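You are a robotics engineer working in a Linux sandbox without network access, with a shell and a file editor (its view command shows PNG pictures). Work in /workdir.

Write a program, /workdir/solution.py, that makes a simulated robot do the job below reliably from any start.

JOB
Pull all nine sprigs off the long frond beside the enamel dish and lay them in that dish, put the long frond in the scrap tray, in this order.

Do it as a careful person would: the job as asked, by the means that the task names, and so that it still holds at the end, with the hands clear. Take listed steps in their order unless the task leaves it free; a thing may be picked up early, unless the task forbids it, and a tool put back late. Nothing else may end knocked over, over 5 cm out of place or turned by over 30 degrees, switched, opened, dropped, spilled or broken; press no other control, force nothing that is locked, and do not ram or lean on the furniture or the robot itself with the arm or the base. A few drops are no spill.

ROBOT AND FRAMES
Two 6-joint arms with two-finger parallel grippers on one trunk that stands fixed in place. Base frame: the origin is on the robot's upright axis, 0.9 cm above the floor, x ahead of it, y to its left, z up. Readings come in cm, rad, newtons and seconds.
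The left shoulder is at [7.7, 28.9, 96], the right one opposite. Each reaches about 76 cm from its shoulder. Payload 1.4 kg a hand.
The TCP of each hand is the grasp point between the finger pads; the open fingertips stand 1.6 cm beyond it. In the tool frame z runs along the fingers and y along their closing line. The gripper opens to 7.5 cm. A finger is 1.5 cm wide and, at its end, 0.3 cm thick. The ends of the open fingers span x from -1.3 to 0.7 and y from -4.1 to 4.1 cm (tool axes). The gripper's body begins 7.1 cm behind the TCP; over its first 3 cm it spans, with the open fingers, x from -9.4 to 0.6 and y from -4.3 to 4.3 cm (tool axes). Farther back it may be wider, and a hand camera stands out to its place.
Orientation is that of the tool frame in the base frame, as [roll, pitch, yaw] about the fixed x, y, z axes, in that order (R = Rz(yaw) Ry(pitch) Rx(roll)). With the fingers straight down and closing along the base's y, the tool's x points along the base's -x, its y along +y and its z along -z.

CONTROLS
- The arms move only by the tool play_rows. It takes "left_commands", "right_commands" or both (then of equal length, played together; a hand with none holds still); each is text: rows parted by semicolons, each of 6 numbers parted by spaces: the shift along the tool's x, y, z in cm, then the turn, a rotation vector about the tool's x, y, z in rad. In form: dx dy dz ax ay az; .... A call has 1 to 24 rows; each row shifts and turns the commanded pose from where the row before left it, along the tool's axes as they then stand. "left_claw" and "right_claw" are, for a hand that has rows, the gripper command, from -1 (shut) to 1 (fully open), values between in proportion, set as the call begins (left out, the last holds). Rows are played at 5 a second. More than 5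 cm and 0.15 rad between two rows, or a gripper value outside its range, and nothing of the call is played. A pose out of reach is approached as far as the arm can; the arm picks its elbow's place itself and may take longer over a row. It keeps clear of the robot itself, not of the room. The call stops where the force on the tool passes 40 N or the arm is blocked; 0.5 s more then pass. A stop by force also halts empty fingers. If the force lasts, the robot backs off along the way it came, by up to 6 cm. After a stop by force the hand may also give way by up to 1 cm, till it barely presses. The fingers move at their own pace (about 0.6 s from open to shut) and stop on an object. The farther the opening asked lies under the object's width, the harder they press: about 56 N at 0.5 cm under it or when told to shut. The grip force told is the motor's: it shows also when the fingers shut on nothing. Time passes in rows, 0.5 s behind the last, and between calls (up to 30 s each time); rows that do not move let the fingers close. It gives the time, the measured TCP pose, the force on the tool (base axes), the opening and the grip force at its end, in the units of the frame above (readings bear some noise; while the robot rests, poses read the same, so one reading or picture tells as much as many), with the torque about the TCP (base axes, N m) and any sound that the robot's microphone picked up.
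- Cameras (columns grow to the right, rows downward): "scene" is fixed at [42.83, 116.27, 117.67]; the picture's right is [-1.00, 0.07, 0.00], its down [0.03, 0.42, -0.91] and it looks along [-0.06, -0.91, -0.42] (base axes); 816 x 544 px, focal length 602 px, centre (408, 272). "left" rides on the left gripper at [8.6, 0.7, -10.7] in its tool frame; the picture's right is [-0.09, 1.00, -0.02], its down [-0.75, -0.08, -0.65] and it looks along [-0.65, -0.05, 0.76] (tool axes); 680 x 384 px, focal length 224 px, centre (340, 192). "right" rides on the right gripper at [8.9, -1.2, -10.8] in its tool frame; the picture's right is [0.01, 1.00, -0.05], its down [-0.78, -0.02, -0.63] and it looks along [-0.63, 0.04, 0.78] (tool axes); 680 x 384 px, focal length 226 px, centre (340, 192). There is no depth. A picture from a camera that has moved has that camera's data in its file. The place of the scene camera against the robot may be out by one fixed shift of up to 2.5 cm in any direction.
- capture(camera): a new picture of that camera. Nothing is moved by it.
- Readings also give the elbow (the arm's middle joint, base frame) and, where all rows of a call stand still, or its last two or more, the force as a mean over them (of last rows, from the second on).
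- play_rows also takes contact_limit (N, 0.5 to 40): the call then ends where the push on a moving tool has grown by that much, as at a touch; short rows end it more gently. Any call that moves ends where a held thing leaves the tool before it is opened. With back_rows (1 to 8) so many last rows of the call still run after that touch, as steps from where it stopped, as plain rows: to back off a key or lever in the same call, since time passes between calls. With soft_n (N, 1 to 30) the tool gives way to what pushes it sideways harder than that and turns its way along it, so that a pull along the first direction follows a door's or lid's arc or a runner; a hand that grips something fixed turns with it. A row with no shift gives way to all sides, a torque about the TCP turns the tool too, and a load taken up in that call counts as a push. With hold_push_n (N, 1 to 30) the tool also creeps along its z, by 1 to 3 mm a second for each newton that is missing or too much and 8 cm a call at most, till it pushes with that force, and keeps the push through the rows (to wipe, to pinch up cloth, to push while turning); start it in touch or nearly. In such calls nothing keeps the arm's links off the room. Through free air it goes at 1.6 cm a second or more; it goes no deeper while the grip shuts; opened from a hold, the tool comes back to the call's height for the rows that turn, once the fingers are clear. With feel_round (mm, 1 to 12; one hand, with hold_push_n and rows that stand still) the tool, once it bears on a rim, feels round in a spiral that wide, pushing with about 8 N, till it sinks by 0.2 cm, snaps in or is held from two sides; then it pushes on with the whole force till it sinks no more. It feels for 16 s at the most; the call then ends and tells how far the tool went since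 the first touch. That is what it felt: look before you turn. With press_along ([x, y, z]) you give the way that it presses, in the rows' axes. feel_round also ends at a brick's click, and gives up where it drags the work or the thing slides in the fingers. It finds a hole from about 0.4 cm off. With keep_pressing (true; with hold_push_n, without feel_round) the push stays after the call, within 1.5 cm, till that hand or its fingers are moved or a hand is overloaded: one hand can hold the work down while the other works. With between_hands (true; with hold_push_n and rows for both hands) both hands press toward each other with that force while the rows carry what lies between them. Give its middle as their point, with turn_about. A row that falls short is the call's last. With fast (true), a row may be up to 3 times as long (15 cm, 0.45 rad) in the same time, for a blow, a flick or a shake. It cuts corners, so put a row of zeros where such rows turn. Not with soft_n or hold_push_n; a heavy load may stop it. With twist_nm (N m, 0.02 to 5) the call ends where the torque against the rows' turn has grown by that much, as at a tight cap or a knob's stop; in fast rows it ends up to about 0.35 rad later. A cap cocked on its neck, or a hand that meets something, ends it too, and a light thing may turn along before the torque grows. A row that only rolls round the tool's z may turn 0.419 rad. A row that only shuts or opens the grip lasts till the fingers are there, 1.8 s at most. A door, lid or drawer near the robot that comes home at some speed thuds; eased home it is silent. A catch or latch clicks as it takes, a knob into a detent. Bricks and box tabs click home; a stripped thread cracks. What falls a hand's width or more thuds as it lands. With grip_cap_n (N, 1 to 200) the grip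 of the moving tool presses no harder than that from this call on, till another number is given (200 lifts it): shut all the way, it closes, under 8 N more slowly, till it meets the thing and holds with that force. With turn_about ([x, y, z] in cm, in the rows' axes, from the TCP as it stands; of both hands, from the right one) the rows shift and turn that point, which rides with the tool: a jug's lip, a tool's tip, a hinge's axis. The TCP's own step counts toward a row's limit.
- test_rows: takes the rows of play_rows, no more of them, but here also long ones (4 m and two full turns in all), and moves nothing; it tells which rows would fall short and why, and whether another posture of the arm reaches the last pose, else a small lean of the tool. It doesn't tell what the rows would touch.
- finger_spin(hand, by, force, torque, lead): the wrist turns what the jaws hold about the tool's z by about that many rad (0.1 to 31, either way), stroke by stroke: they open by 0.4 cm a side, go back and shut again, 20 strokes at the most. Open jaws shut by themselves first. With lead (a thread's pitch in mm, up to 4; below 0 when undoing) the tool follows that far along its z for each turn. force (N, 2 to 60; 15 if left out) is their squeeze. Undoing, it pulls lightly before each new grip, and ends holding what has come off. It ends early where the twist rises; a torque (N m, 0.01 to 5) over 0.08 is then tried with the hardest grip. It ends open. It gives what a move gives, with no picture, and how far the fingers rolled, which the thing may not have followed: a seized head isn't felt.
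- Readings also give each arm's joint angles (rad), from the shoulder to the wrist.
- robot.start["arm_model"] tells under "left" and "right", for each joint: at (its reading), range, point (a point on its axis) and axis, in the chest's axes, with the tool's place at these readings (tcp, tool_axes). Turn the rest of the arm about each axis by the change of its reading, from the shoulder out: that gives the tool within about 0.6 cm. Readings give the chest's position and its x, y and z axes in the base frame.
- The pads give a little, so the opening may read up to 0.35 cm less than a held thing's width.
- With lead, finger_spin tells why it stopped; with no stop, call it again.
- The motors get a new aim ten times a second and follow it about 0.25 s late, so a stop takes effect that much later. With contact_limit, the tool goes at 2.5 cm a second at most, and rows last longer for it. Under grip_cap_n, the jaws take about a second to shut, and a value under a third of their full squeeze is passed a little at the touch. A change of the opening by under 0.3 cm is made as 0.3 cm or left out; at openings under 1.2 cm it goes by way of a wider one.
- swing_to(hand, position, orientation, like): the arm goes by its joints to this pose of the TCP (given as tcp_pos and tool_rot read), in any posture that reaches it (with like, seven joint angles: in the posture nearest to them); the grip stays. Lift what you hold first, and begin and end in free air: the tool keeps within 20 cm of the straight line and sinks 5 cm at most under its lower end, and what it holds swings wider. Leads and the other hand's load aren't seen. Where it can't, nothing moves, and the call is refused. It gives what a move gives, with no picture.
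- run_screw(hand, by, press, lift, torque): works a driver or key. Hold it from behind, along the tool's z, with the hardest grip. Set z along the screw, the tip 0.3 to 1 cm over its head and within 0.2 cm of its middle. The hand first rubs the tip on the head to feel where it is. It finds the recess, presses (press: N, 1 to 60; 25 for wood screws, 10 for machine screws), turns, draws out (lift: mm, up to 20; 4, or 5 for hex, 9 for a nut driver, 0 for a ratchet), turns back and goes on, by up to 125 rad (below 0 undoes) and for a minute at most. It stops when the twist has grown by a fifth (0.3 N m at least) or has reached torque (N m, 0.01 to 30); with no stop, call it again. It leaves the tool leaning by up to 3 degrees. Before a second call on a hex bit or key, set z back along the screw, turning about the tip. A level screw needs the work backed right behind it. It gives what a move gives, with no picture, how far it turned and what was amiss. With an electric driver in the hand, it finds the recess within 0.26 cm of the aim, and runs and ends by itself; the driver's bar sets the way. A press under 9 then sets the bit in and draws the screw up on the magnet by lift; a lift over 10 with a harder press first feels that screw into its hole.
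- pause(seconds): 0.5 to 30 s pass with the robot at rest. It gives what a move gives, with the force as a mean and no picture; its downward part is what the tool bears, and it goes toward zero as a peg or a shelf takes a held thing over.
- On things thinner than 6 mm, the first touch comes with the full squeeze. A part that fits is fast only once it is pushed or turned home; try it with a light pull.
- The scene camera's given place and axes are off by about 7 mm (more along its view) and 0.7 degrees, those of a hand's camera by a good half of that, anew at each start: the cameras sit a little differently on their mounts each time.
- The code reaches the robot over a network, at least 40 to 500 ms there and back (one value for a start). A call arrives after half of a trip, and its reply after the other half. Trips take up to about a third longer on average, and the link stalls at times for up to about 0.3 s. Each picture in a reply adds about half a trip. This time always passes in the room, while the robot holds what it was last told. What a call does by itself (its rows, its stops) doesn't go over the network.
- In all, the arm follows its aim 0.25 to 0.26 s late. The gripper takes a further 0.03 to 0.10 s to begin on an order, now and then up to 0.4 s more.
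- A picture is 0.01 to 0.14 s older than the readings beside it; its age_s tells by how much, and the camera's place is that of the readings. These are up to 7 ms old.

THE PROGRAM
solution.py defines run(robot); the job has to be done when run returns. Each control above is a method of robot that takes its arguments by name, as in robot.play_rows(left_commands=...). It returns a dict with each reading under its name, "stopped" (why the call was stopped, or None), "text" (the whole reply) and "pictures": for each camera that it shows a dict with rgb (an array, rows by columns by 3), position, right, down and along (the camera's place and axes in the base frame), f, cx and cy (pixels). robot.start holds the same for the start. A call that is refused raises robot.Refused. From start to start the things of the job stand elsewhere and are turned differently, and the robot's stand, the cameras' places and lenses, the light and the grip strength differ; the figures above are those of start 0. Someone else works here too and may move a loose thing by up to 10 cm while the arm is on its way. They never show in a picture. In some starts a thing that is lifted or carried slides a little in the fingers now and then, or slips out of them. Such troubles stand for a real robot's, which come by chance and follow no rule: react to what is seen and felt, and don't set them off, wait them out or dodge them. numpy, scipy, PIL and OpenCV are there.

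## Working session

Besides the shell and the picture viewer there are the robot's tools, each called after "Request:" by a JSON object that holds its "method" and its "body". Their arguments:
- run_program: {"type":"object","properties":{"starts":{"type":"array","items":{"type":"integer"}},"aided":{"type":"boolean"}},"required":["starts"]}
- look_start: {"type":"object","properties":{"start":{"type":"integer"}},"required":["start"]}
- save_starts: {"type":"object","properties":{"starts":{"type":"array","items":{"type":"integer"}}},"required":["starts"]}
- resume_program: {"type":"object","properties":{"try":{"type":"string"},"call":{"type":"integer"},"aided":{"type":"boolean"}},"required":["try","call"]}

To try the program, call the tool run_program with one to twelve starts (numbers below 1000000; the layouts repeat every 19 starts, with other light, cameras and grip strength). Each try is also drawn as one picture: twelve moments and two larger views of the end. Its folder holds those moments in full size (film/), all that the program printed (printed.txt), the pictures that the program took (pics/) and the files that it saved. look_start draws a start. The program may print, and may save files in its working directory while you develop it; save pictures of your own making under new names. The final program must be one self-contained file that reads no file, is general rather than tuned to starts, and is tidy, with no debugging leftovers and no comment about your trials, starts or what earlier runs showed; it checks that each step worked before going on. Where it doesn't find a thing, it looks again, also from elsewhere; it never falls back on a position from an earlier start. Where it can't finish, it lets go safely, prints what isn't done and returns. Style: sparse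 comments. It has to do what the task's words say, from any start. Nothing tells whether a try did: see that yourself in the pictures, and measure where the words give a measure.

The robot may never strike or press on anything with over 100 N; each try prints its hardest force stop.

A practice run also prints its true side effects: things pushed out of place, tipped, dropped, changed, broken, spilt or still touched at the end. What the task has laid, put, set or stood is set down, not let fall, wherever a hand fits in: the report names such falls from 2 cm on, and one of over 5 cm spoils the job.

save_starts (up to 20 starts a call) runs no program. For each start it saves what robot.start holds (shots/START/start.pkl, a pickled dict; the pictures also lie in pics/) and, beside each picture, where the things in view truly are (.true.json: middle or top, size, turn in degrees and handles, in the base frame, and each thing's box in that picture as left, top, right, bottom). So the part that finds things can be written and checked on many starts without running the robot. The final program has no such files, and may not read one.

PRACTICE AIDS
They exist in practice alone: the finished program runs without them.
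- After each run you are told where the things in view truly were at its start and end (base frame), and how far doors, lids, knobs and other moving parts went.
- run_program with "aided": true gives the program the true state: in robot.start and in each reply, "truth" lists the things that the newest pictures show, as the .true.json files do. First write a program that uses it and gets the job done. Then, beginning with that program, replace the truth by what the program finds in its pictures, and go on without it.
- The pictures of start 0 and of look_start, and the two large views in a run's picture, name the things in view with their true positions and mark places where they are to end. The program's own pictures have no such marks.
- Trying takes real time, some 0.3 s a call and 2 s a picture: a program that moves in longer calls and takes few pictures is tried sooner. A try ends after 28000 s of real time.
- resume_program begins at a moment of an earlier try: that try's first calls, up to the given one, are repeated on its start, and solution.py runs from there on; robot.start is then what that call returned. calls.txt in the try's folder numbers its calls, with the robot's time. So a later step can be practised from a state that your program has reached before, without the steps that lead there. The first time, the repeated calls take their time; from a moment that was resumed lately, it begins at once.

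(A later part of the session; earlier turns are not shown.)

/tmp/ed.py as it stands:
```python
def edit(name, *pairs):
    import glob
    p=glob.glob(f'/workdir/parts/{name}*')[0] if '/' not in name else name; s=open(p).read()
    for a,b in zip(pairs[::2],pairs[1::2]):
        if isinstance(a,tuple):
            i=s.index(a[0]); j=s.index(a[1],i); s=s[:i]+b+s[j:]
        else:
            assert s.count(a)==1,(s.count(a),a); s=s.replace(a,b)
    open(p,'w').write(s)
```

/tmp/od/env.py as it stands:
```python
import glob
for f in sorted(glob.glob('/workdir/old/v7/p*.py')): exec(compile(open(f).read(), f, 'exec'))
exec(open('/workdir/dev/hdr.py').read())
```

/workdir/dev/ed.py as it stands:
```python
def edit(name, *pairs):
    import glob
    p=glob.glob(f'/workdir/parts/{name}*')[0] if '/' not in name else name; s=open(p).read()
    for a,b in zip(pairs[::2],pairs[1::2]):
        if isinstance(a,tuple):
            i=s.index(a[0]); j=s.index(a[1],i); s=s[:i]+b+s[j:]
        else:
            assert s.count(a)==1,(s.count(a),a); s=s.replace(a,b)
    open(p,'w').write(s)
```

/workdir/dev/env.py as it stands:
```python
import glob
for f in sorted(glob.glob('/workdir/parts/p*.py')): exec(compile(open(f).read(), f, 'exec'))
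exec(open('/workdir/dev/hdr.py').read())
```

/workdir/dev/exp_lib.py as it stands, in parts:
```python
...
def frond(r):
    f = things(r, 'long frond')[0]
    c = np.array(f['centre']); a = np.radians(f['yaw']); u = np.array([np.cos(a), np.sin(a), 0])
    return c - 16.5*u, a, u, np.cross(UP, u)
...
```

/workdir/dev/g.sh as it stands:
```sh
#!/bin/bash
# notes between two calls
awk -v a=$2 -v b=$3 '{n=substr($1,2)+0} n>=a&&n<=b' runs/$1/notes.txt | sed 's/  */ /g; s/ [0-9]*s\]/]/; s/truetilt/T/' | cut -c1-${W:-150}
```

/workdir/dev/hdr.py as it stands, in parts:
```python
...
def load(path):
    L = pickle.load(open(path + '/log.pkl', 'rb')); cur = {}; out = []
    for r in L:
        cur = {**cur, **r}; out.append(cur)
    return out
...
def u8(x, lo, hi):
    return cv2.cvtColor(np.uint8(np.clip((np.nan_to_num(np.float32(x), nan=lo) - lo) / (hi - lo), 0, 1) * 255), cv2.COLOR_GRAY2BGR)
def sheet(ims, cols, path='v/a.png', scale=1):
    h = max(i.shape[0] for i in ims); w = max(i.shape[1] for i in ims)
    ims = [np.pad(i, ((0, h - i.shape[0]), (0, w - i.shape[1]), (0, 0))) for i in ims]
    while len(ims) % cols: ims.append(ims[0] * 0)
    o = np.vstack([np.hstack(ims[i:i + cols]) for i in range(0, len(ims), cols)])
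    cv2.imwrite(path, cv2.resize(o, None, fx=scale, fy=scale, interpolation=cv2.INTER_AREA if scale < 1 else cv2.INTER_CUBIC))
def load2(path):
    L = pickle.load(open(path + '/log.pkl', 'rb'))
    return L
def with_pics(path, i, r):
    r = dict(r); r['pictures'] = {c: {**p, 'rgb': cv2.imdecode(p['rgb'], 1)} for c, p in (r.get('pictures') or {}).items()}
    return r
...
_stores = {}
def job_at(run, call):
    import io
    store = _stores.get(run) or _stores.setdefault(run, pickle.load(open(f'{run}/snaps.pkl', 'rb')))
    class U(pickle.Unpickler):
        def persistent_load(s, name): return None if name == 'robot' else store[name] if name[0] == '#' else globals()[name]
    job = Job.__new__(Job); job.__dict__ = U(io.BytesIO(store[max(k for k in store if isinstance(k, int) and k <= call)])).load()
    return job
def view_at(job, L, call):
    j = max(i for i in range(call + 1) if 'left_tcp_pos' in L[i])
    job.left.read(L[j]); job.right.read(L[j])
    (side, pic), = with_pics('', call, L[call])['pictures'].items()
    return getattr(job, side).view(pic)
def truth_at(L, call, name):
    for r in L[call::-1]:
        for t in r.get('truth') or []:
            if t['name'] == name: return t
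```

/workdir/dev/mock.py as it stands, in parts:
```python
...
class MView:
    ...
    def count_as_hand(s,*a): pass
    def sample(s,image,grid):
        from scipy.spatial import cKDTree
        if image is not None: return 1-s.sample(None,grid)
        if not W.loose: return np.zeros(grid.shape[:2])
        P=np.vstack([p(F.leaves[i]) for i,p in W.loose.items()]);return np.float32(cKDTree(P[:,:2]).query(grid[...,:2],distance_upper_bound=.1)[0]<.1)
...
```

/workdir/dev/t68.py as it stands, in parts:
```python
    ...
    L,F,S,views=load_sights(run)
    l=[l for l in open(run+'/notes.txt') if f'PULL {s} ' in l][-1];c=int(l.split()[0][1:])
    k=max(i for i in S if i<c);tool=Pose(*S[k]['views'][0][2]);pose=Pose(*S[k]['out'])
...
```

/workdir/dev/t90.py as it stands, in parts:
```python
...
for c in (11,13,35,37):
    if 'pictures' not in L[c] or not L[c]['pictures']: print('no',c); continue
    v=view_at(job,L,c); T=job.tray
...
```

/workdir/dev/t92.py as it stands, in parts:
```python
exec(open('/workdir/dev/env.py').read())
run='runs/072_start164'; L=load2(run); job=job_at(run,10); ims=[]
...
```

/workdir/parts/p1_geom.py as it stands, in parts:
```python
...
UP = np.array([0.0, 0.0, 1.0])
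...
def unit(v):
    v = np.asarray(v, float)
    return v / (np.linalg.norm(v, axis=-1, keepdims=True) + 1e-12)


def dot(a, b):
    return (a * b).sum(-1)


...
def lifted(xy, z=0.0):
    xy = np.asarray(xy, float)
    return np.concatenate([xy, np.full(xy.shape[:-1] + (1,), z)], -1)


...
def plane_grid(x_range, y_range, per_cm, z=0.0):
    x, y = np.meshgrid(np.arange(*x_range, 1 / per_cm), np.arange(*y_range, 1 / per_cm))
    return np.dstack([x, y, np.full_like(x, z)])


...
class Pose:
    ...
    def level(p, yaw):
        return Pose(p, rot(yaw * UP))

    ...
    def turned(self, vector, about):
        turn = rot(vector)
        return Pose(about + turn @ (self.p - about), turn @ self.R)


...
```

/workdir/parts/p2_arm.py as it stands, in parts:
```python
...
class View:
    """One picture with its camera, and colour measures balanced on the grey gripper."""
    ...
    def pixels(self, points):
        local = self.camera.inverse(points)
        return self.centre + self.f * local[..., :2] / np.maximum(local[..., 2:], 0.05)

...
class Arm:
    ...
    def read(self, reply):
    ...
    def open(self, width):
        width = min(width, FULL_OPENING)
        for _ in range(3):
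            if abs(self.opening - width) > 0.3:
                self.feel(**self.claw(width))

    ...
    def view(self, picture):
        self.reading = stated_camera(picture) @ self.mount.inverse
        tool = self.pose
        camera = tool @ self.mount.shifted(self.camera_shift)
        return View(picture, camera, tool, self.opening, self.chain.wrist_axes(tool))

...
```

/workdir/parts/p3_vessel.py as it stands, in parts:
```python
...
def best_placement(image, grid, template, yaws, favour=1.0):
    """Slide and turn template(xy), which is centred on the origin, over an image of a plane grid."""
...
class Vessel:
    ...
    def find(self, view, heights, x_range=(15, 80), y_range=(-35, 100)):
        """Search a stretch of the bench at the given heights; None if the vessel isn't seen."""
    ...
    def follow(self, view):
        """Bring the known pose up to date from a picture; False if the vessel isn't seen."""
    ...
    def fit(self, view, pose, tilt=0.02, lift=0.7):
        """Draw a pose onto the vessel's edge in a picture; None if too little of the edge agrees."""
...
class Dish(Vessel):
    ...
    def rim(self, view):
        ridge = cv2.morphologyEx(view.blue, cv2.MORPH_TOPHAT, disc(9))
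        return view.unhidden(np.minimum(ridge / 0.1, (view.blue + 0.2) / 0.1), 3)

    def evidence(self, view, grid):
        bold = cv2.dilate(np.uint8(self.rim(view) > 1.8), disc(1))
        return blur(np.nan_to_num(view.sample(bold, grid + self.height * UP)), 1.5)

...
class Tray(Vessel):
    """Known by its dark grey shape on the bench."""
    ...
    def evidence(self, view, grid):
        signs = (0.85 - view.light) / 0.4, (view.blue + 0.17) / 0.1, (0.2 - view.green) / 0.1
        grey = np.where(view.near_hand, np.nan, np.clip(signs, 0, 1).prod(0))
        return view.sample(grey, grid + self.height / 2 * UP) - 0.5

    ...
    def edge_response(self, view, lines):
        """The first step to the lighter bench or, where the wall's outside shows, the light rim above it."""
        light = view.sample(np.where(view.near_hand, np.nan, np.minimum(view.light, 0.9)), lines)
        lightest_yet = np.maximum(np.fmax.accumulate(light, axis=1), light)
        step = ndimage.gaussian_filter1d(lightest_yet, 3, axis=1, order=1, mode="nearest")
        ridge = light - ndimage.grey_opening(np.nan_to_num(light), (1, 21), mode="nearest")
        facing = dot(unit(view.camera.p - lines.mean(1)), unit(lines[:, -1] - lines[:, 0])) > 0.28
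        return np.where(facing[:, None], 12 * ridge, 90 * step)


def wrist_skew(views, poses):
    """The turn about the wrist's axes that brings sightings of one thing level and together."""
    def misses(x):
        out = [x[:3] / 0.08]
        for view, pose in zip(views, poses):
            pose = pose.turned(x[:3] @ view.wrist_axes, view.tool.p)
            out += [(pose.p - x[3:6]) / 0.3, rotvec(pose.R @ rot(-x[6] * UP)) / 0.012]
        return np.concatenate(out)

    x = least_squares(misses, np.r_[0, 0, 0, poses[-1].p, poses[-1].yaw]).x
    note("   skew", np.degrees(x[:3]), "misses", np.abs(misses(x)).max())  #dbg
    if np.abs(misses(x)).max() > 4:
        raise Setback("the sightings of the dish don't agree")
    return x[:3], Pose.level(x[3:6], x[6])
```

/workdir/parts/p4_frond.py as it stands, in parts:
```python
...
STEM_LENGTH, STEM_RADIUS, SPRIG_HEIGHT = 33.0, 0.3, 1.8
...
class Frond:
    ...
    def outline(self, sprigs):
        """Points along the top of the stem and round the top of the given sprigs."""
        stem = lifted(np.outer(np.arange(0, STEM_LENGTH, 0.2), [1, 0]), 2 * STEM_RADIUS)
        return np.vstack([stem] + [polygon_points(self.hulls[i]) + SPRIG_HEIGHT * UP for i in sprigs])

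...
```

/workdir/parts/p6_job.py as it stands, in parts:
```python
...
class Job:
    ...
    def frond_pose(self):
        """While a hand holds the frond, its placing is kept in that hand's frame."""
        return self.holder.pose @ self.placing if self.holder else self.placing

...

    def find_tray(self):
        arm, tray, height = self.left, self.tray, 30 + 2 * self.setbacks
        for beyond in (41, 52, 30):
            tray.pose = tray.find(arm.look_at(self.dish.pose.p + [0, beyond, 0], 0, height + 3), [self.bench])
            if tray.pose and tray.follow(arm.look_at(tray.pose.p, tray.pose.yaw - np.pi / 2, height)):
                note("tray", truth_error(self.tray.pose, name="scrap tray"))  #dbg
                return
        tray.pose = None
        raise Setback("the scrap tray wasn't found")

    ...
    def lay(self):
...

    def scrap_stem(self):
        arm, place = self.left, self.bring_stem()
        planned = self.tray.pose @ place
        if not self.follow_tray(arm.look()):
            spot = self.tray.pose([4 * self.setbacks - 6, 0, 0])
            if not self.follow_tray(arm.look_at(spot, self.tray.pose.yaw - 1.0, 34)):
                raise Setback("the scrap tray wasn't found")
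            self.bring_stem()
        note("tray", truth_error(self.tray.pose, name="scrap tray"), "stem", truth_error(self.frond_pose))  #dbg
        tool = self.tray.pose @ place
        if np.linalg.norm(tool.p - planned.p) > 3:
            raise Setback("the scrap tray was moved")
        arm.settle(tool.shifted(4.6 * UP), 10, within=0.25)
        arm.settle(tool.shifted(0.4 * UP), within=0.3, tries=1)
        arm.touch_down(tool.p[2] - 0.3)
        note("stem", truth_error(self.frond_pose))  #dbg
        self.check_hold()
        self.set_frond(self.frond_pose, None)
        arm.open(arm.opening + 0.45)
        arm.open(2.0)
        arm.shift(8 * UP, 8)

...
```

View /workdir/v/a.png

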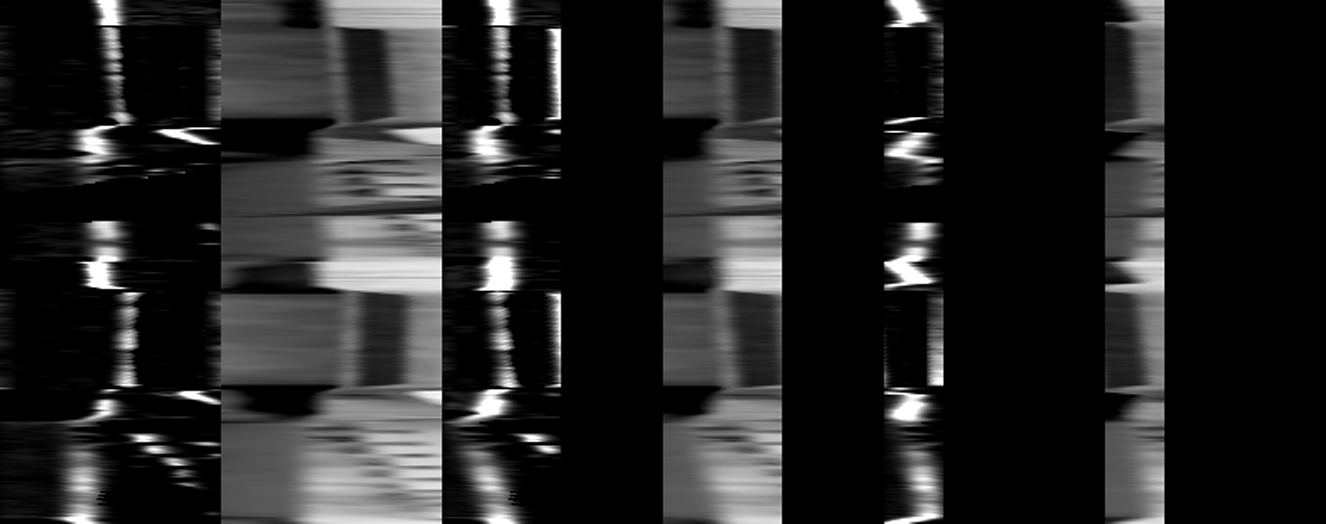

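```bash
cd /workdir; cat > /tmp/e.py <<'EOF'
exec(open('/workdir/dev/ed.py').read())
edit('p3',
"""        ridge = light - ndimage.grey_opening(np.nan_to_num(light), (1, 21), mode="nearest")
""",
"""        padded = np.pad(np.nan_to_num(light), ((0, 0), (20, 20)), "edge")
        ridge = light - ndimage.grey_opening(padded, (1, 21))[:, 20:-20]
""")
EOF
python3 /tmp/e.py
ls runs | awk -F_ '{print $1}' | uniq -c | tail -20; ls runs/*/snaps.pkl | wc -l; du -sh runs; df -h /workdir | tail -1; ls runs/072_start156; cat runs/072_start156/printed.txt | head
```

```text
      1 053
      1 054
      1 055
      1 056
      1 057
      1 058
      1 059
      6 060
      6 061
      6 062
      4 063
      1 064
      1 065
      6 066
      1 067
      1 068
      6 069
      1 070
      6 071
     12 072
115
9.6G	runs
/dev/vda        252G   12G   70G  14% /
calls.txt
film
film.png
log.pkl
notes.txt
pics
printed.txt
sights.pkl
snaps.pkl
solution.py
```

```bash
cd /workdir; cat > dev/t93.py <<'EOF'
exec(open('/workdir/dev/env.py').read())
import re,os
def note(*a): pass
# collect tray views once
if not os.path.exists('dev/trayviews.pkl') or 'new' in sys.argv:
    items=[]; lay={}
    for run in sorted(glob.glob('runs/*/snaps.pkl')):
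        run=os.path.dirname(run); st=int(re.search(r'start(\d+)',run).group(1))
        try:
            L=load2(run); notes=open(run+'/notes.txt').read().splitlines()
            t=truth_at(L,len(L)-1,'scrap tray') and next(t for r in L for t in r.get('truth') or [] if t['name']=='scrap tray')
            if t: lay.setdefault(st%19,t)
            steps=[(int(l[1:].split()[0]),l.split('== ')[1]) for l in notes if '== ' in l]+[(len(L)-1,'end')]
            for (a,name),(b,_) in zip(steps,steps[1:]):
                if name in('find_tray','scrap_stem'):
                    job=job_at(run,a)
                    for c in range(a+1,b+1):
                        if L[c]['call'][0]=='capture':
                            v=view_at(job,L,c)
                            if name=='scrap_stem': v.count_as_hand(job.frond_pose(job.frond.outline([]) - STEM_RADIUS * UP), 0.7)
                            tt=truth_at(L,c,'scrap tray') or lay[st%19]
                            items.append((run,c,name,L[c]['pictures'],(v.camera.p,v.camera.R),(v.tool.p,v.tool.R),v.opening,np.packbits(v.near_hand),job.bench,job.tray.pose and (job.tray.pose.p,job.tray.pose.R),(tt.get('centre') or tt['top']),tt['yaw']))
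            _stores.clear()
        except Exception as e: print(run,repr(e)[:80])
    pickle.dump(items,open('dev/trayviews.pkl','wb'))
items=pickle.load(open('dev/trayviews.pkl','rb')); print(len(items))
errs=[]
for run,c,name,pics,cam,tool,op,nh,bench,pose,tc,ty in items:
    pic=list(with_pics('',0,{'pictures':pics})['pictures'].values())[0]
    v=View(pic,Pose(*cam),Pose(*tool),op,np.eye(3)); v.near_hand=np.unpackbits(nh).reshape(v.light.shape)
    T=Tray(); T.bench=bench
    if pose: T.pose=Pose(*pose); ok=T.follow(v); r=T.pose if ok else None
    else:
        r=T.find(v,[bench])
        if r: T.pose=r; r=T.pose if T.follow(v) else None; r=r and T.pose
    if r is None: print(run,c,name,'NOT',getattr(T,'last',[])[:3]); continue
    e=np.r_[(r.p-tc)[:2],r.p[2]-bench,np.degrees(r.yaw)-ty,T.last[0]/T.last[1]]; errs.append(e)
    if np.abs(e[:3]).max()>1.8 or abs(e[3])>4 or e[4]<.85: print(run,c,name,e)
errs=np.array(errs); print(errs.mean(0),errs.std(0))
EOF
timeout 570 python3 dev/t93.py 2>&1 | tail -70
```

```text
runs/037_start128 ValueError('max() iterable argument is empty')
343
runs/015_start68 404 scrap_stem NOT []
runs/015_start68 410 scrap_stem NOT []
runs/015_start68 415 scrap_stem NOT []
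runs/023_start88 13 find_tray [-0.12  0.81 -0.18  0.3   0.78]
runs/030_start109 9 find_tray [ 0.31 -0.27 -0.13 -4.33  0.94]
runs/030_start109 11 find_tray [ 0.31 -0.38 -0.14 -4.48  0.96]
runs/030_start109 373 scrap_stem [ 0.88 -0.04 -1.14 -4.12  0.9 ]
runs/033_start128 498 scrap_stem [ 1.07 -0.59  0.09 -2.23  0.8 ]
runs/038_start146 9 find_tray [ 0.47  0.49 -0.12 -4.25  0.98]
runs/038_start146 11 find_tray [ 0.04  0.67 -0.06 -4.17  0.98]
runs/044_start143 410 scrap_stem NOT []
runs/044_start143 416 scrap_stem NOT []
runs/044_start143 422 scrap_stem NOT []
runs/044_start143 428 scrap_stem NOT []
runs/044_start143 434 scrap_stem NOT []
runs/044_start143 440 scrap_stem NOT []
runs/060_start143 755 scrap_stem NOT []
runs/060_start147 562 scrap_stem NOT []
runs/060_start150 13 find_tray [ 0.07 -0.32 -0.09  1.07  0.82]
runs/071_start151 11 find_tray [ 0.69 -0.86  1.06  2.36  0.84]
runs/071_start151 796 scrap_stem NOT (np.int64(27), np.int64(76), np.float64(0.29))
runs/071_start151 798 scrap_stem [ 0.33 -1.71  0.9   2.62  0.85]
runs/072_start160 684 scrap_stem [ 1.12 -0.37  1.15 -1.36  0.81]
runs/072_start162 9 find_tray NOT (np.int64(105), np.int64(154), np.float64(0.46))
runs/072_start164 19 find_tray [ 0.39  0.57  1.46 -0.41  0.79]
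runs/072_start164 25 find_tray NOT (np.int64(102), np.int64(132), np.float64(0.26))
runs/072_start164 33 find_tray [ 0.4  -0.99  2.27  0.24  0.82]
runs/072_start164 35 find_tray [ 0.51 -0.08  2.42 -0.18  0.83]
runs/072_start164 39 find_tray [ 0.13  0.93  1.48 -1.02  0.78]
runs/072_start164 41 find_tray [-0.19  1.23 -0.55 -0.64  0.81]
[ 0.19  0.3  -0.08 -0.39  0.96] [0.35 0.49 0.55 1.98 0.04]
```

```bash
cd /workdir; cat > dev/t94.py <<'EOF'
exec(open('/workdir/dev/env.py').read())
def note(*a): pass
items=pickle.load(open('dev/trayviews.pkl','rb'))
items=[it for it in items if not it[0].endswith(('015_start68','044_start143'))]
def mk(k,clip,gain):
    def edge_response(self, view, lines):
        light = view.sample(np.where(view.near_hand, np.nan, np.minimum(view.light, 0.9)), lines)
        warm = view.sample(np.where(view.near_hand, np.nan, np.minimum(view.light - k*np.minimum(view.blue,0.1), clip)), lines)
        lightest_yet = np.maximum(np.fmax.accumulate(warm, axis=1), warm)
        step = ndimage.gaussian_filter1d(lightest_yet, 3, axis=1, order=1, mode="nearest")
        padded = np.pad(np.nan_to_num(light), ((0, 0), (20, 20)), "edge")
        ridge = light - ndimage.grey_opening(padded, (1, 21))[:, 20:-20]
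        facing = dot(unit(view.camera.p - lines.mean(1)), unit(lines[:, -1] - lines[:, 0])) > 0.28
        return np.where(facing[:, None], 12 * ridge, gain * step)
    return edge_response
V=eval(sys.argv[1]); res={k:[] for k in V}
for run,c,name,pics,cam,tool,op,nh,bench,pose,tc,ty in items[int(sys.argv[2])::2]:
    pic=list(with_pics('',0,{'pictures':pics})['pictures'].values())[0]
    v=View(pic,Pose(*cam),Pose(*tool),op,np.eye(3)); v.near_hand=np.unpackbits(nh).reshape(v.light.shape)
    T=Tray(); T.bench=bench
    if pose: p0=Pose(*pose)
    else:
        grid=plane_grid((15,80),(-35,100),2,bench); p0=best_placement(T.evidence(v,grid),grid,T.template,np.radians(np.arange(10,171,4)))[1]
    for key in V:
        Tray.edge_response=mk(*key); T.last=(0,1,0)
        r=T.fit(v,p0)
        if r: r=r.turned(np.cross(r.R[:, 2], UP), v.tool.p)
        res[key].append(np.r_[(r.p-tc)[:2],r.p[2]-bench,np.degrees(r.yaw)-ty,T.last[0]/T.last[1],T.last[2]] if r else np.r_[[np.nan]*4,T.last[0]/T.last[1],np.nan])
for key in V:
    e=np.array(res[key]); print(key,'fail',np.isnan(e[:,0]).sum(),'<.85',(e[:,4]<.85).sum(),'<.9',(e[:,4]<.9).sum(),np.nanmean(e,0),np.nanstd(e,0))
EOF
A="[(0,.9,90),(1,1.1,90),(1,1.3,80),(2,1.2,70),(2,1.5,60),(3,1.5,50),(3,2,50)]"; (python3 dev/t94.py "$A" 0 > /tmp/a0 & python3 dev/t94.py "$A" 1 > /tmp/a1; wait); cat /tmp/a0 /tmp/a1
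```

```text
(0, 0.9, 90) fail 5 <.85 12 <.9 21 [ 0.16  0.39 -0.14 -0.47  0.95  0.22] [0.28 0.47 0.38 1.98 0.12 0.09]
(1, 1.1, 90) fail 5 <.85 10 <.9 20 [ 0.11  0.4  -0.16 -0.52  0.95  0.2 ] [0.32 0.44 0.35 1.95 0.12 0.08]
(1, 1.3, 80) fail 5 <.85 10 <.9 22 [ 0.12  0.38 -0.14 -0.51  0.95  0.2 ] [0.34 0.46 0.39 1.95 0.12 0.07]
(2, 1.2, 70) fail 4 <.85 8 <.9 17 [ 0.03  0.43 -0.21 -0.49  0.95  0.21] [0.35 0.41 0.25 1.94 0.12 0.08]
(2, 1.5, 60) fail 3 <.85 8 <.9 18 [ 0.01  0.42 -0.2  -0.51  0.95  0.21] [0.36 0.41 0.25 1.95 0.12 0.09]
(3, 1.5, 50) fail 1 <.85 8 <.9 8 [-0.04  0.42 -0.19 -0.54  0.97  0.23] [0.38 0.41 0.24 2.01 0.09 0.11]
(3, 2, 50) fail 1 <.85 8 <.9 8 [-0.04  0.42 -0.18 -0.54  0.97  0.24] [0.38 0.41 0.24 2.01 0.09 0.11]
(0, 0.9, 90) fail 1 <.85 8 <.9 20 [ 0.16  0.35 -0.14 -0.38  0.95  0.21] [0.33 0.42 0.44 2.02 0.09 0.08]
(1, 1.1, 90) fail 3 <.85 8 <.9 22 [ 0.13  0.34 -0.18 -0.37  0.95  0.2 ] [0.32 0.41 0.42 2.01 0.12 0.07]
(1, 1.3, 80) fail 3 <.85 8 <.9 23 [ 0.13  0.34 -0.17 -0.37  0.95  0.2 ] [0.32 0.41 0.43 2.01 0.12 0.07]
(2, 1.2, 70) fail 1 <.85 6 <.9 18 [ 0.05  0.34 -0.23 -0.37  0.96  0.21] [0.35 0.42 0.32 2.03 0.09 0.08]
(2, 1.5, 60) fail 1 <.85 8 <.9 19 [ 0.05  0.33 -0.21 -0.36  0.96  0.21] [0.36 0.42 0.34 2.03 0.09 0.08]
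(3, 1.5, 50) fail 2 <.85 6 <.9 15 [-0.01  0.37 -0.24 -0.39  0.96  0.23] [0.37 0.4  0.26 2.06 0.11 0.1 ]
(3, 2, 50) fail 2 <.85 7 <.9 15 [-0.01  0.37 -0.23 -0.39  0.96  0.23] [0.37 0.4  0.26 2.06 0.11 0.1 ]
```

```bash
cd /workdir; cat > /tmp/e.py <<'EOF'
exec(open('/workdir/dev/ed.py').read())
edit('p3',
('''        """The first step to the lighter bench or''', '''        step = ndimage'''),
'''        """The first step to the lighter, browner bench or, where the wall's outside shows, the light rim above it."""
        light, warm = (view.sample(np.where(view.near_hand, np.nan, image), lines)
                       for image in (view.light.clip(max=0.9), (view.light - 3 * view.blue.clip(max=0.1)).clip(max=1.5)))
        warmest_yet = np.maximum(np.fmax.accumulate(warm, axis=1), warm)
''', "lightest_yet, 3", "warmest_yet, 3", "90 * step", "50 * step")
EOF
python3 /tmp/e.py; python3 dev/t93.py | grep -v "015_\|044_"
```

```text
343
runs/030_start109 9 find_tray [-0.36  1.23  0.03 -6.    0.81]
runs/030_start109 11 find_tray [-0.39  0.75 -0.2  -5.8   0.8 ]
runs/030_start109 373 scrap_stem [ 0.96 -0.18 -0.97 -4.21  0.9 ]
runs/031_start109 9 find_tray [ 0.12 -0.48 -0.3  -3.54  0.84]
runs/031_start109 11 find_tray [ 0.14 -0.5  -0.2  -3.73  0.85]
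runs/038_start146 9 find_tray [ 0.01  0.82 -0.07 -4.44  1.  ]
runs/038_start146 11 find_tray [-0.39  0.84 -0.07 -4.32  1.  ]
runs/046_start142 9 find_tray [-0.06 -0.34 -0.47 -2.3   0.83]
runs/060_start142 9 find_tray [-0.04 -0.28 -0.47 -1.93  0.83]
runs/060_start143 755 scrap_stem NOT []
runs/060_start147 9 find_tray [-0.44  0.41 -0.28 -4.14  0.91]
runs/060_start147 11 find_tray [-0.26  0.42 -0.24 -4.53  0.9 ]
runs/061_start146 9 find_tray [-0.04  0.86 -0.03 -4.1   1.  ]
runs/061_start146 11 find_tray [-0.31  0.91 -0.05 -4.12  0.99]
runs/062_start146 9 find_tray [-0.05  0.81 -0.08 -4.08  1.  ]
runs/062_start146 11 find_tray [-0.37  0.82 -0.08 -4.07  0.99]
runs/063_start146 9 find_tray [-0.    0.85 -0.05 -4.12  1.  ]
runs/063_start146 11 find_tray [-0.39  0.92 -0.08 -4.05  0.99]
runs/066_start151 11 find_tray [-1.16  0.04 -0.36  2.35  0.78]
runs/069_start151 11 find_tray [-1.19 -0.15 -0.32  2.1   0.79]
runs/071_start151 11 find_tray NOT (np.int64(105), np.int64(138), np.float64(0.37))
runs/071_start151 796 scrap_stem NOT []
runs/072_start161 9 find_tray [ 0.15 -0.27 -0.51 -1.39  0.81]
runs/072_start166 11 find_tray [ 0.19 -0.3  -0.2  -2.71  0.85]
[-0.03  0.36 -0.21 -0.46  0.97] [0.4  0.41 0.26 2.   0.04]
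```

```bash
cd /workdir; cat > dev/t95.py <<'EOF'
exec(open('/workdir/dev/env.py').read())
def note(*a): pass
items=pickle.load(open('dev/trayviews.pkl','rb')); ims=[]
for a in sys.argv[1:]:
    r_,c_=a.split(':')
    run,c,name,pics,cam,tool,op,nh,bench,pose,tc,ty=next(it for it in items if it[0].endswith(r_.replace('_','_start')) and it[1]==int(c_))
    pic=list(with_pics('',0,{'pictures':pics})['pictures'].values())[0]
    v=View(pic,Pose(*cam),Pose(*tool),op,np.eye(3)); v.near_hand=np.unpackbits(nh).reshape(v.light.shape)
    T=Tray(); T.bench=bench; true=Pose.level(lifted(tc[:2],bench),np.radians(ty)); T.last=(0,0,0,[])
    T.fit(v,Pose(*pose) if pose else true); print(T.last[:3])
    for im in (v.rgb[...,::-1].copy(),u8(v.light-3*v.blue.clip(max=.1),-.7,1.7)):
        im=cv2.resize(im,None,fx=2,fy=2,interpolation=cv2.INTER_CUBIC)
        for q in T.last[3]: cv2.circle(im,tuple(np.int32(q*2+.5)),2,(0,0,255),-1)
        px=np.int32(v.pixels(true(T.edge))*2); a=np.maximum(px.min(0)-30,0); b=px.max(0)+30
        ims.append(im[a[1]:b[1],a[0]:b[0]][:330,:700])
sheet(ims,2,scale=.85)
EOF
python3 dev/t95.py 071_151:11 030_109:9 072_161:9 071_151:796
```

```text
(np.int64(107), np.int64(138), np.float64(0.38))
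(np.int64(111), np.int64(140), np.float64(0.5))
(np.int64(111), np.int64(135), np.float64(0.22))
(0, 0, 0)
```

View /workdir/v/a.png

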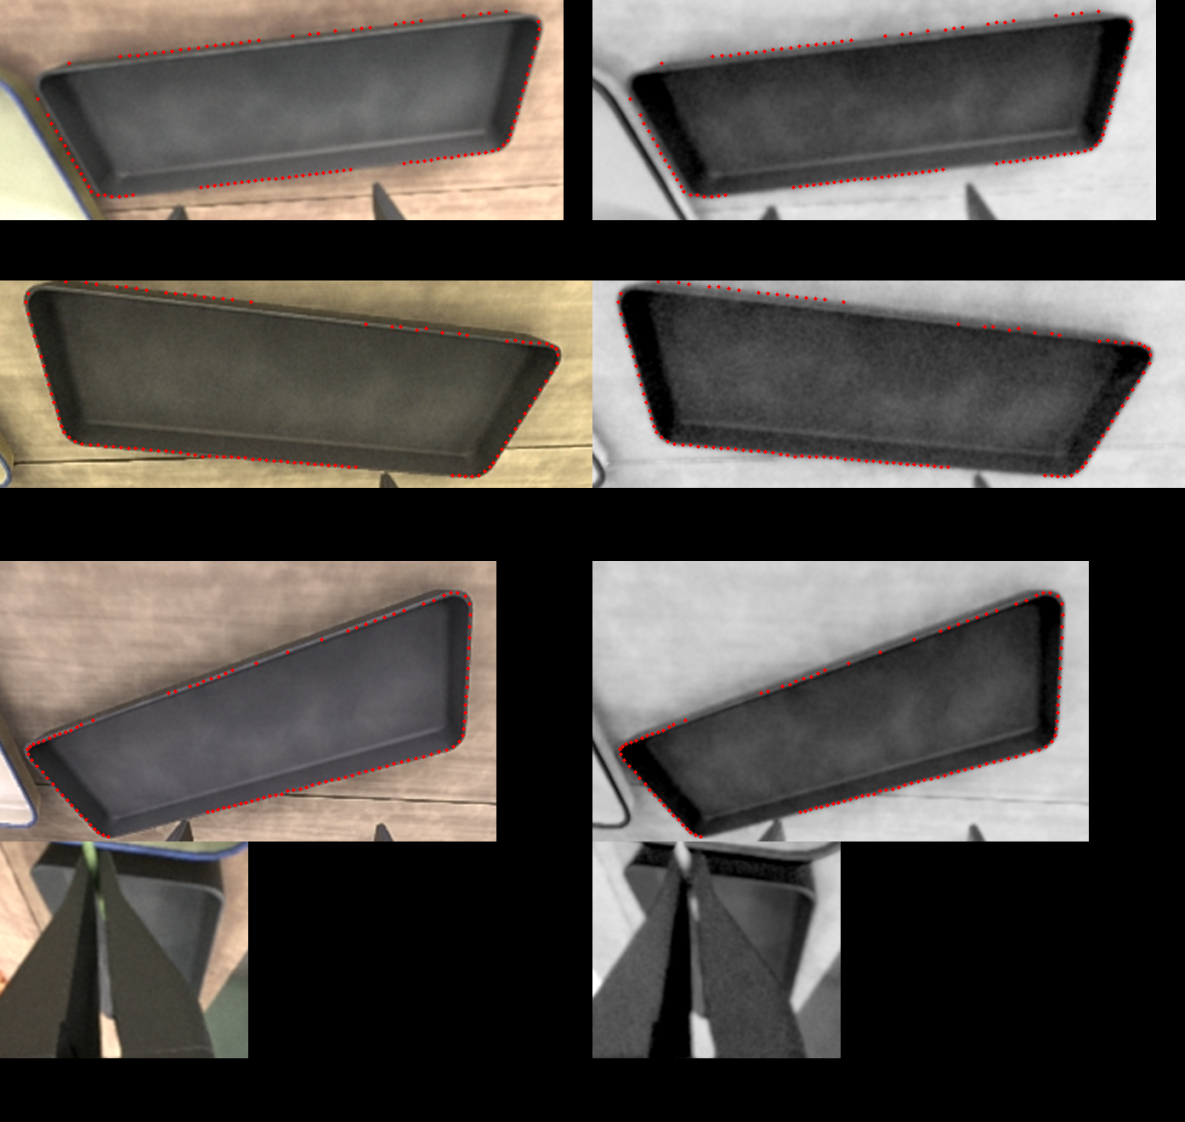

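```bash
cd /workdir; cat > /tmp/e.py <<'EOF'
exec(open('/workdir/dev/ed.py').read())
edit('p3',
('''        """The first step to the lighter, browner''', '''def wrist_skew'''),
'''        """The first step to the lighter, browner bench or, where much of the wall's outside shows, its light rim."""
        def profile(image, most, at):
            return view.sample(np.where(view.near_hand, np.nan, np.minimum(image, most)), at)

        facing = dot(unit(view.camera.p - lines.mean(1)), unit(lines[:, -1] - lines[:, 0]))[:, None]
        outward = np.where(facing > 0, 90 * profile(view.light, 0.9, lines - self.height * UP),
                           50 * profile(view.light - 3 * np.minimum(view.blue, 0.1), 1.5, lines))
        most_yet = np.maximum(np.fmax.accumulate(outward, axis=1), outward)
        step = ndimage.gaussian_filter1d(most_yet, 3, axis=1, order=1, mode="nearest")
        light = profile(view.light, 0.9, lines)
        padded = np.pad(np.nan_to_num(light), ((0, 0), (20, 20)), "edge")
        ridge = light - ndimage.grey_opening(padded, (1, 21))[:, 20:-20]
        return np.where(facing > 0.28, 12 * ridge, step)


''')
EOF
python3 /tmp/e.py; python3 dev/t93.py | grep -v "015_\|044_"
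```

```text
343
runs/023_start77 9 find_tray [ 2.21 -0.62 -0.55  2.41  0.98]
runs/023_start82 9 find_tray [ 0.98  2.16  0.14 -0.08  0.99]
runs/023_start84 9 find_tray [ 1.12  0.11  0.16 -1.44  0.84]
runs/030_start101 9 find_tray [0.83 1.98 0.3  0.35 0.99]
runs/030_start109 9 find_tray [ 0.79  0.38  0.11 -5.58  0.96]
runs/030_start109 11 find_tray [ 1.25 -0.54 -0.01 -4.51  0.99]
runs/030_start109 373 scrap_stem [ 0.88 -0.06 -1.1  -4.17  0.9 ]
runs/030_start112 13 find_tray [2.33 0.37 0.25 1.86 0.8 ]
runs/030_start112 15 find_tray [1.83 0.42 0.03 2.02 0.99]
runs/030_start113 9 find_tray [ 1.13 -0.78  0.34  4.58  0.95]
runs/031_start101 9 find_tray [0.97 1.95 0.35 0.58 0.99]
runs/031_start109 9 find_tray [ 0.83  0.5   0.13 -5.23  0.95]
runs/031_start112 13 find_tray [2.29 0.48 0.19 2.28 0.79]
runs/033_start116 9 find_tray [2.15 1.51 0.19 1.4  0.99]
runs/033_start116 399 scrap_stem [ 0.02  0.85 -0.2   2.01  0.84]
runs/033_start132 13 find_tray [ 0.29  0.1  -0.15  2.28  0.78]
runs/038_start134 9 find_tray [ 2.47 -0.51 -0.54  2.79  0.99]
runs/038_start146 9 find_tray NOT (np.int64(98), np.int64(143), np.float64(0.54))
runs/038_start146 11 find_tray [ 2.02  0.41  0.15 -4.21  0.8 ]
runs/046_start141 9 find_tray NOT (np.int64(118), np.int64(154), np.float64(0.33))
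runs/046_start142 11 find_tray [ 1.98  0.45 -0.2  -2.21  0.79]
runs/046_start150 13 find_tray NOT (np.int64(104), np.int64(136), np.float64(0.29))
runs/046_start150 15 find_tray [2.13 0.33 0.21 1.19 0.81]
runs/060_start141 9 find_tray NOT (np.int64(105), np.int64(154), np.float64(0.28))
runs/060_start141 11 find_tray [ 0.91  0.01 -0.05 -2.71  0.8 ]
runs/060_start142 11 find_tray [ 1.95  0.42 -0.22 -1.86  0.81]
runs/060_start143 755 scrap_stem NOT []
runs/060_start150 13 find_tray [ 0.37  0.15 -0.26  0.86  0.8 ]
runs/060_start150 15 find_tray [2.02 0.34 0.16 1.38 0.85]
runs/061_start141 9 find_tray NOT (np.int64(107), np.int64(154), np.float64(0.3))
runs/061_start141 11 find_tray [ 0.96  0.09 -0.05 -2.58  0.8 ]
runs/061_start146 9 find_tray NOT (np.int64(96), np.int64(144), np.float64(0.48))
runs/061_start146 11 find_tray [ 2.07  0.46  0.19 -3.95  0.82]
runs/062_start141 9 find_tray NOT (np.int64(106), np.int64(154), np.float64(0.28))
runs/062_start141 11 find_tray [ 0.97  0.05 -0.03 -2.65  0.8 ]
runs/062_start146 9 find_tray NOT (np.int64(95), np.int64(144), np.float64(0.5))
runs/062_start146 11 find_tray [ 1.86  0.6  -0.04 -4.08  0.87]
runs/063_start141 9 find_tray NOT (np.int64(113), np.int64(154), np.float64(0.33))
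runs/063_start141 11 find_tray [ 0.85  0.27 -0.09 -2.68  0.79]
runs/063_start146 9 find_tray NOT (np.int64(105), np.int64(144), np.float64(0.6))
runs/063_start146 11 find_tray [ 2.02  0.52  0.14 -3.92  0.89]
runs/066_start141 9 find_tray NOT (np.int64(114), np.int64(154), np.float64(0.3))
runs/066_start153 9 find_tray [ 2.35 -0.62 -0.39  2.64  0.99]
runs/069_start141 9 find_tray NOT (np.int64(110), np.int64(154), np.float64(0.36))
runs/069_start141 11 find_tray [ 0.97  0.1  -0.06 -2.13  0.81]
runs/069_start154 9 find_tray [ 2.13  1.97 -0.19  2.17  0.96]
runs/071_start141 9 find_tray NOT (np.int64(106), np.int64(154), np.float64(0.26))
runs/071_start141 11 find_tray [ 1.    0.07 -0.06 -2.48  0.8 ]
runs/071_start151 796 scrap_stem NOT []
runs/072_start158 9 find_tray [0.95 2.08 0.27 0.24 0.98]
runs/072_start159 9 find_tray [ 2.71  0.56  0.21 -0.49  0.9 ]
runs/072_start160 9 find_tray [ 0.75  0.55  0.04 -2.19  0.78]
runs/072_start160 11 find_tray NOT (np.int64(79), np.int64(132), np.float64(0.24))
runs/072_start160 686 scrap_stem [ 1.86 -0.76 -0.81 -1.47  0.97]
runs/072_start161 11 find_tray NOT (np.int64(97), np.int64(137), np.float64(0.34))
runs/072_start162 11 find_tray [ 1.93  0.34 -0.33 -1.13  0.96]
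runs/072_start165 9 find_tray [ 2.45  0.26  0.15 -3.22  0.99]
runs/072_start165 11 find_tray [ 1.91  0.69  0.23 -3.31  0.95]
[ 0.61  0.51 -0.24 -0.35  0.94] [0.71 0.5  0.34 1.98 0.05]
```

```bash
cd /workdir; W=190 bash dev/g.sh 072_start167 365 430; python3 - <<'EOF'
import pickle
L=pickle.load(open('/workdir/runs/072_start167/log.pkl','rb'))
for i in range(398,426):
    r=L[i]
    if 'right_tcp_pos' in r: print(i,r['right_tcp_pos'],r['right_tool_rot'],r['right_contact_force'],[l for l in r['text'].splitlines() if 'leant' in l])
EOF
```

```text
[368] release [0.22 0.03 0.25] 4.64
[372] == pluck
[374] sight 0.96 x [ 0.09 -0.15 0.02] [ 1.1 -1. -0.1] tilt [0.6 0.7]
[374] plan 3 11.13
[374] MEET left [3] cost 0.0 at [-24. 4.5 4.01] 112.35 tips [25.29 0. -0.59] -180.0 [-0.3 0. ] w 0.6 2.4
[379] stem [ 0.9 0.2 0. -0. -0.02 0. ] [ 4. 32.8] [33.0]
[379] sight 0.81 x [0. 0. 0.] [0. 0. 0.] tilt [1.4 0.3]
[381] stem [-0.19 -0.56 0. 0. -0. -0. ] [ 2.4 32.8] [33.0]
[381] sight 0.95 x [0. 0. 0.] [0. 0. 0.] tilt [1.3 0.5]
[383] stem [ 0. -0.46 -0. 0. -0. 0. ] [ 0. 32.8] []
[383] sight 1.0 x [0. 0. 0.] [0. 0. 0.] tilt [1.3 0.5]
[383] line_up 3.6 [-0.12 -0.19 -0.25] [-0.6 -0.2 -0. ]
[388] stem [ 0. -0.14 -0. 0. -0. 0. ] [ 0. 32.8] []
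[388] sight 1.0 x [0. 0. 0.] [0. 0. 0.] tilt [1.3 0.5]
[388] line_up 0.0 [-0.09 0.01 -0.05] [-0.6 -0.2 -0.1]
[390] width 0.48
[394] == take_butt_back
[394] MEET right [3] cost 0.0 at [-22.5 0. 5.32] 118.35 tips [2.1 0. 0.18] -180.0 [0.75 0. ] w 0.6 2.4
[402] sight 0.96 x [ 1.07 0.54 -0.67] [2.7 0.1 2.7] tilt [0.1 2.7]
[402] line_up 3.6 [-0.19 -0.72 -1.32] [-3.9 0.1 -0.2]
[403] SETBACK the right arm brushed against something
[405] SETBACK the right arm brushed against something
[407] == take_butt_back
[407] MEET right [3] cost 0.0 at [-21. 0. 4.78] 118.35 tips [2.1 0. 0.18] -180.0 [0.75 0. ] w 0.6 2.4
[411] SETBACK the right arm brushed against something
[413] SETBACK the right arm brushed against something
[415] == take_butt_back
[415] MEET right [3] cost 0.0 at [-19.5 0. 4.78] 118.35 tips [2.1 0. 0.18] -180.0 [0.75 0. ] w 0.6 2.4
[419] SETBACK the right arm brushed against something
[421] == take_butt_back
[421] MEET right [3] cost 0.0 at [-19.5 0. 4.78] 118.35 tips [2.1 0. 0.18] -180.0 [0.75 0. ] w 0.6 2.4
[423] SETBACK the right arm brushed against something
[423] FAILED the right arm brushed against something
[425] cpu 41.63
398 [50.37, -37.93, 88.04] [3.103, -0.147, 2.089] [-1.1, -0.2, -0.3] []
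399 [43.15, -10.02, 89.4] [3.018, -0.812, 2.213] [2.4, -0.6, -0.6] []
400 [43.24, -10.03, 89.5] [3.018, -0.812, 2.213] [0.4, -0.8, -0.1] []
401 [43.4, -9.93, 86.02] [3.01, -0.81, 2.218] [0.5, -0.5, 0.0] []
403 [43.07, -9.98, 87.06] [-3.122, -0.847, 2.128] [-2.5, -1.3, 1.2] ['the right forearm leant on something, up to 13 N']
404 [43.1, -9.99, 87.17] [-3.117, -0.848, 2.124] [-3.2, -0.6, -0.1] ['the right forearm leant on something, up to 11 N']
405 [43.26, -8.7, 88.13] [3.114, -0.832, 2.192] [1.5, -0.5, -0.2] ['the right forearm leant on something, up to 11 N']
406 [43.42, -8.66, 87.95] [3.105, -0.827, 2.197] [0.2, 0.4, 0.4] []
407 [43.64, -8.64, 89.15] [3.075, -0.82, 2.222] [-0.4, -0.3, -0.7] []
408 [43.64, -8.64, 89.13] [3.075, -0.82, 2.222] [0.5, -0.8, -0.5] []
409 [42.78, -8.41, 89.03] [3.028, -0.813, 2.199] [3.0, -0.1, -0.7] []
410 [42.78, -8.45, 88.99] [3.026, -0.815, 2.201] [-0.1, 0.5, 0.1] []
411 [42.82, -8.42, 86.42] [3.035, -0.824, 2.204] [-2.7, -0.5, 0.6] ['the right forearm leant on something, up to 10 N']
412 [42.83, -8.46, 86.44] [3.037, -0.824, 2.203] [-0.9, -1.2, 1.4] ['the right forearm leant on something, up to 9 N']
413 [42.87, -8.3, 87.71] [3.04, -0.827, 2.199] [3.5, -0.8, 0.0] ['the right forearm leant on something, up to 9 N']
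414 [42.84, -8.4, 87.74] [3.044, -0.829, 2.196] [0.0, 0.2, -0.3] []
415 [42.8, -8.42, 89.77] [3.045, -0.829, 2.194] [-0.5, 0.0, -1.0] []
416 [42.8, -8.43, 89.75] [3.045, -0.829, 2.194] [0.1, 0.1, 0.3] []
417 [42.65, -6.96, 88.28] [3.026, -0.817, 2.201] [1.6, -0.1, -0.4] []
418 [42.66, -6.98, 88.25] [3.026, -0.815, 2.201] [-0.3, 0.4, 0.4] []
419 [43.18, -7.05, 86.21] [2.992, -0.805, 2.223] [-1.3, 0.3, 0.8] ['the right forearm leant on something, up to 5 N']
420 [43.15, -6.95, 86.25] [2.986, -0.803, 2.236] [-0.8, -0.2, 0.1] ['the right forearm leant on something, up to 5 N']
421 [42.83, -7.15, 88.3] [3.035, -0.82, 2.199] [-1.3, -0.4, -0.8] []
422 [42.83, -7.1, 88.53] [3.035, -0.822, 2.201] [0.6, 0.0, 0.4] []
423 [43.23, -7.08, 86.32] [2.999, -0.808, 2.229] [-2.2, -0.2, 0.7] ['the right forearm leant on something, up to 9 N']
424 [43.25, -7.06, 86.33] [2.991, -0.808, 2.234] [-0.3, -1.0, 0.9] ['the right forearm leant on something, up to 7 N']
425 [42.77, -7.18, 88.26] [3.035, -0.822, 2.204] [-0.1, -0.2, -0.6] ['the right forearm leant on something, up to 6 N']
```

View /workdir/runs/072_start167/film.png

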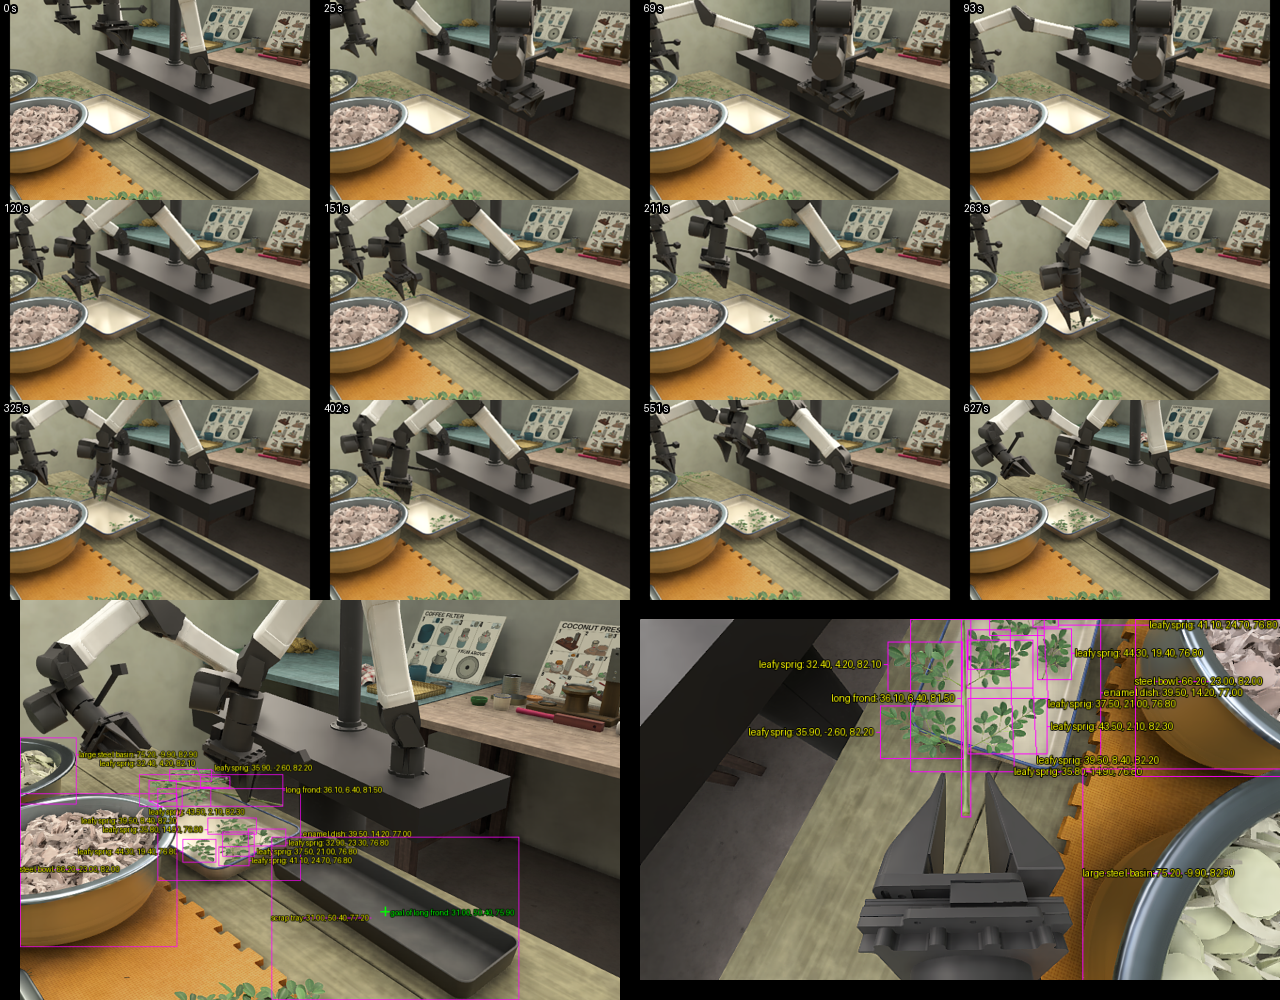

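```bash
cd /workdir; cat > /tmp/e.py <<'EOF'
exec(open('/workdir/dev/ed.py').read())
edit('p3',
('''        def profile(image, most, at):''', '''def wrist_skew'''),
'''        def profile(image, most):
            return view.sample(np.where(view.near_hand, np.nan, np.minimum(image, most)), lines)

        light, warm = profile(view.light, 0.9), profile(view.light - 3 * np.minimum(view.blue, 0.1), 1.5)
        facing = dot(unit(view.camera.p - lines.mean(1)), unit(lines[:, -1] - lines[:, 0]))[:, None]
        outward = np.where(facing > 0, 90 * light, 50 * warm)
        most_yet = np.maximum(np.fmax.accumulate(outward, axis=1), outward)
        step = ndimage.gaussian_filter1d(most_yet, 3, axis=1, order=1, mode="nearest")
        padded = np.pad(np.nan_to_num(light), ((0, 0), (20, 20)), "edge")
        ridge = light - ndimage.grey_opening(padded, (1, 21))[:, 20:-20]
        return np.where(facing > 0.28, 12 * ridge, step)


''')
EOF
python3 /tmp/e.py; python3 dev/t93.py | grep -v "015_\|044_"
```

```text
343
runs/030_start109 9 find_tray [ 0.31 -0.27 -0.17 -4.38  0.96]
runs/030_start109 11 find_tray [ 0.37 -0.42 -0.16 -4.47  0.97]
runs/030_start109 373 scrap_stem [ 0.91 -0.1  -1.06 -4.21  0.88]
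runs/031_start109 9 find_tray [ 0.26 -0.14 -0.19 -4.05  0.97]
runs/038_start146 9 find_tray [ 0.54  0.5  -0.08 -4.26  0.99]
runs/038_start146 11 find_tray [ 0.06  0.63 -0.04 -4.15  0.99]
runs/046_start147 480 scrap_stem NOT []
runs/060_start143 755 scrap_stem NOT []
runs/060_start147 562 scrap_stem NOT (np.int64(32), np.int64(44), np.float64(0.16))
runs/071_start151 796 scrap_stem NOT []
[ 0.19  0.37 -0.21 -0.42  0.98] [0.28 0.39 0.26 1.98 0.02]
```

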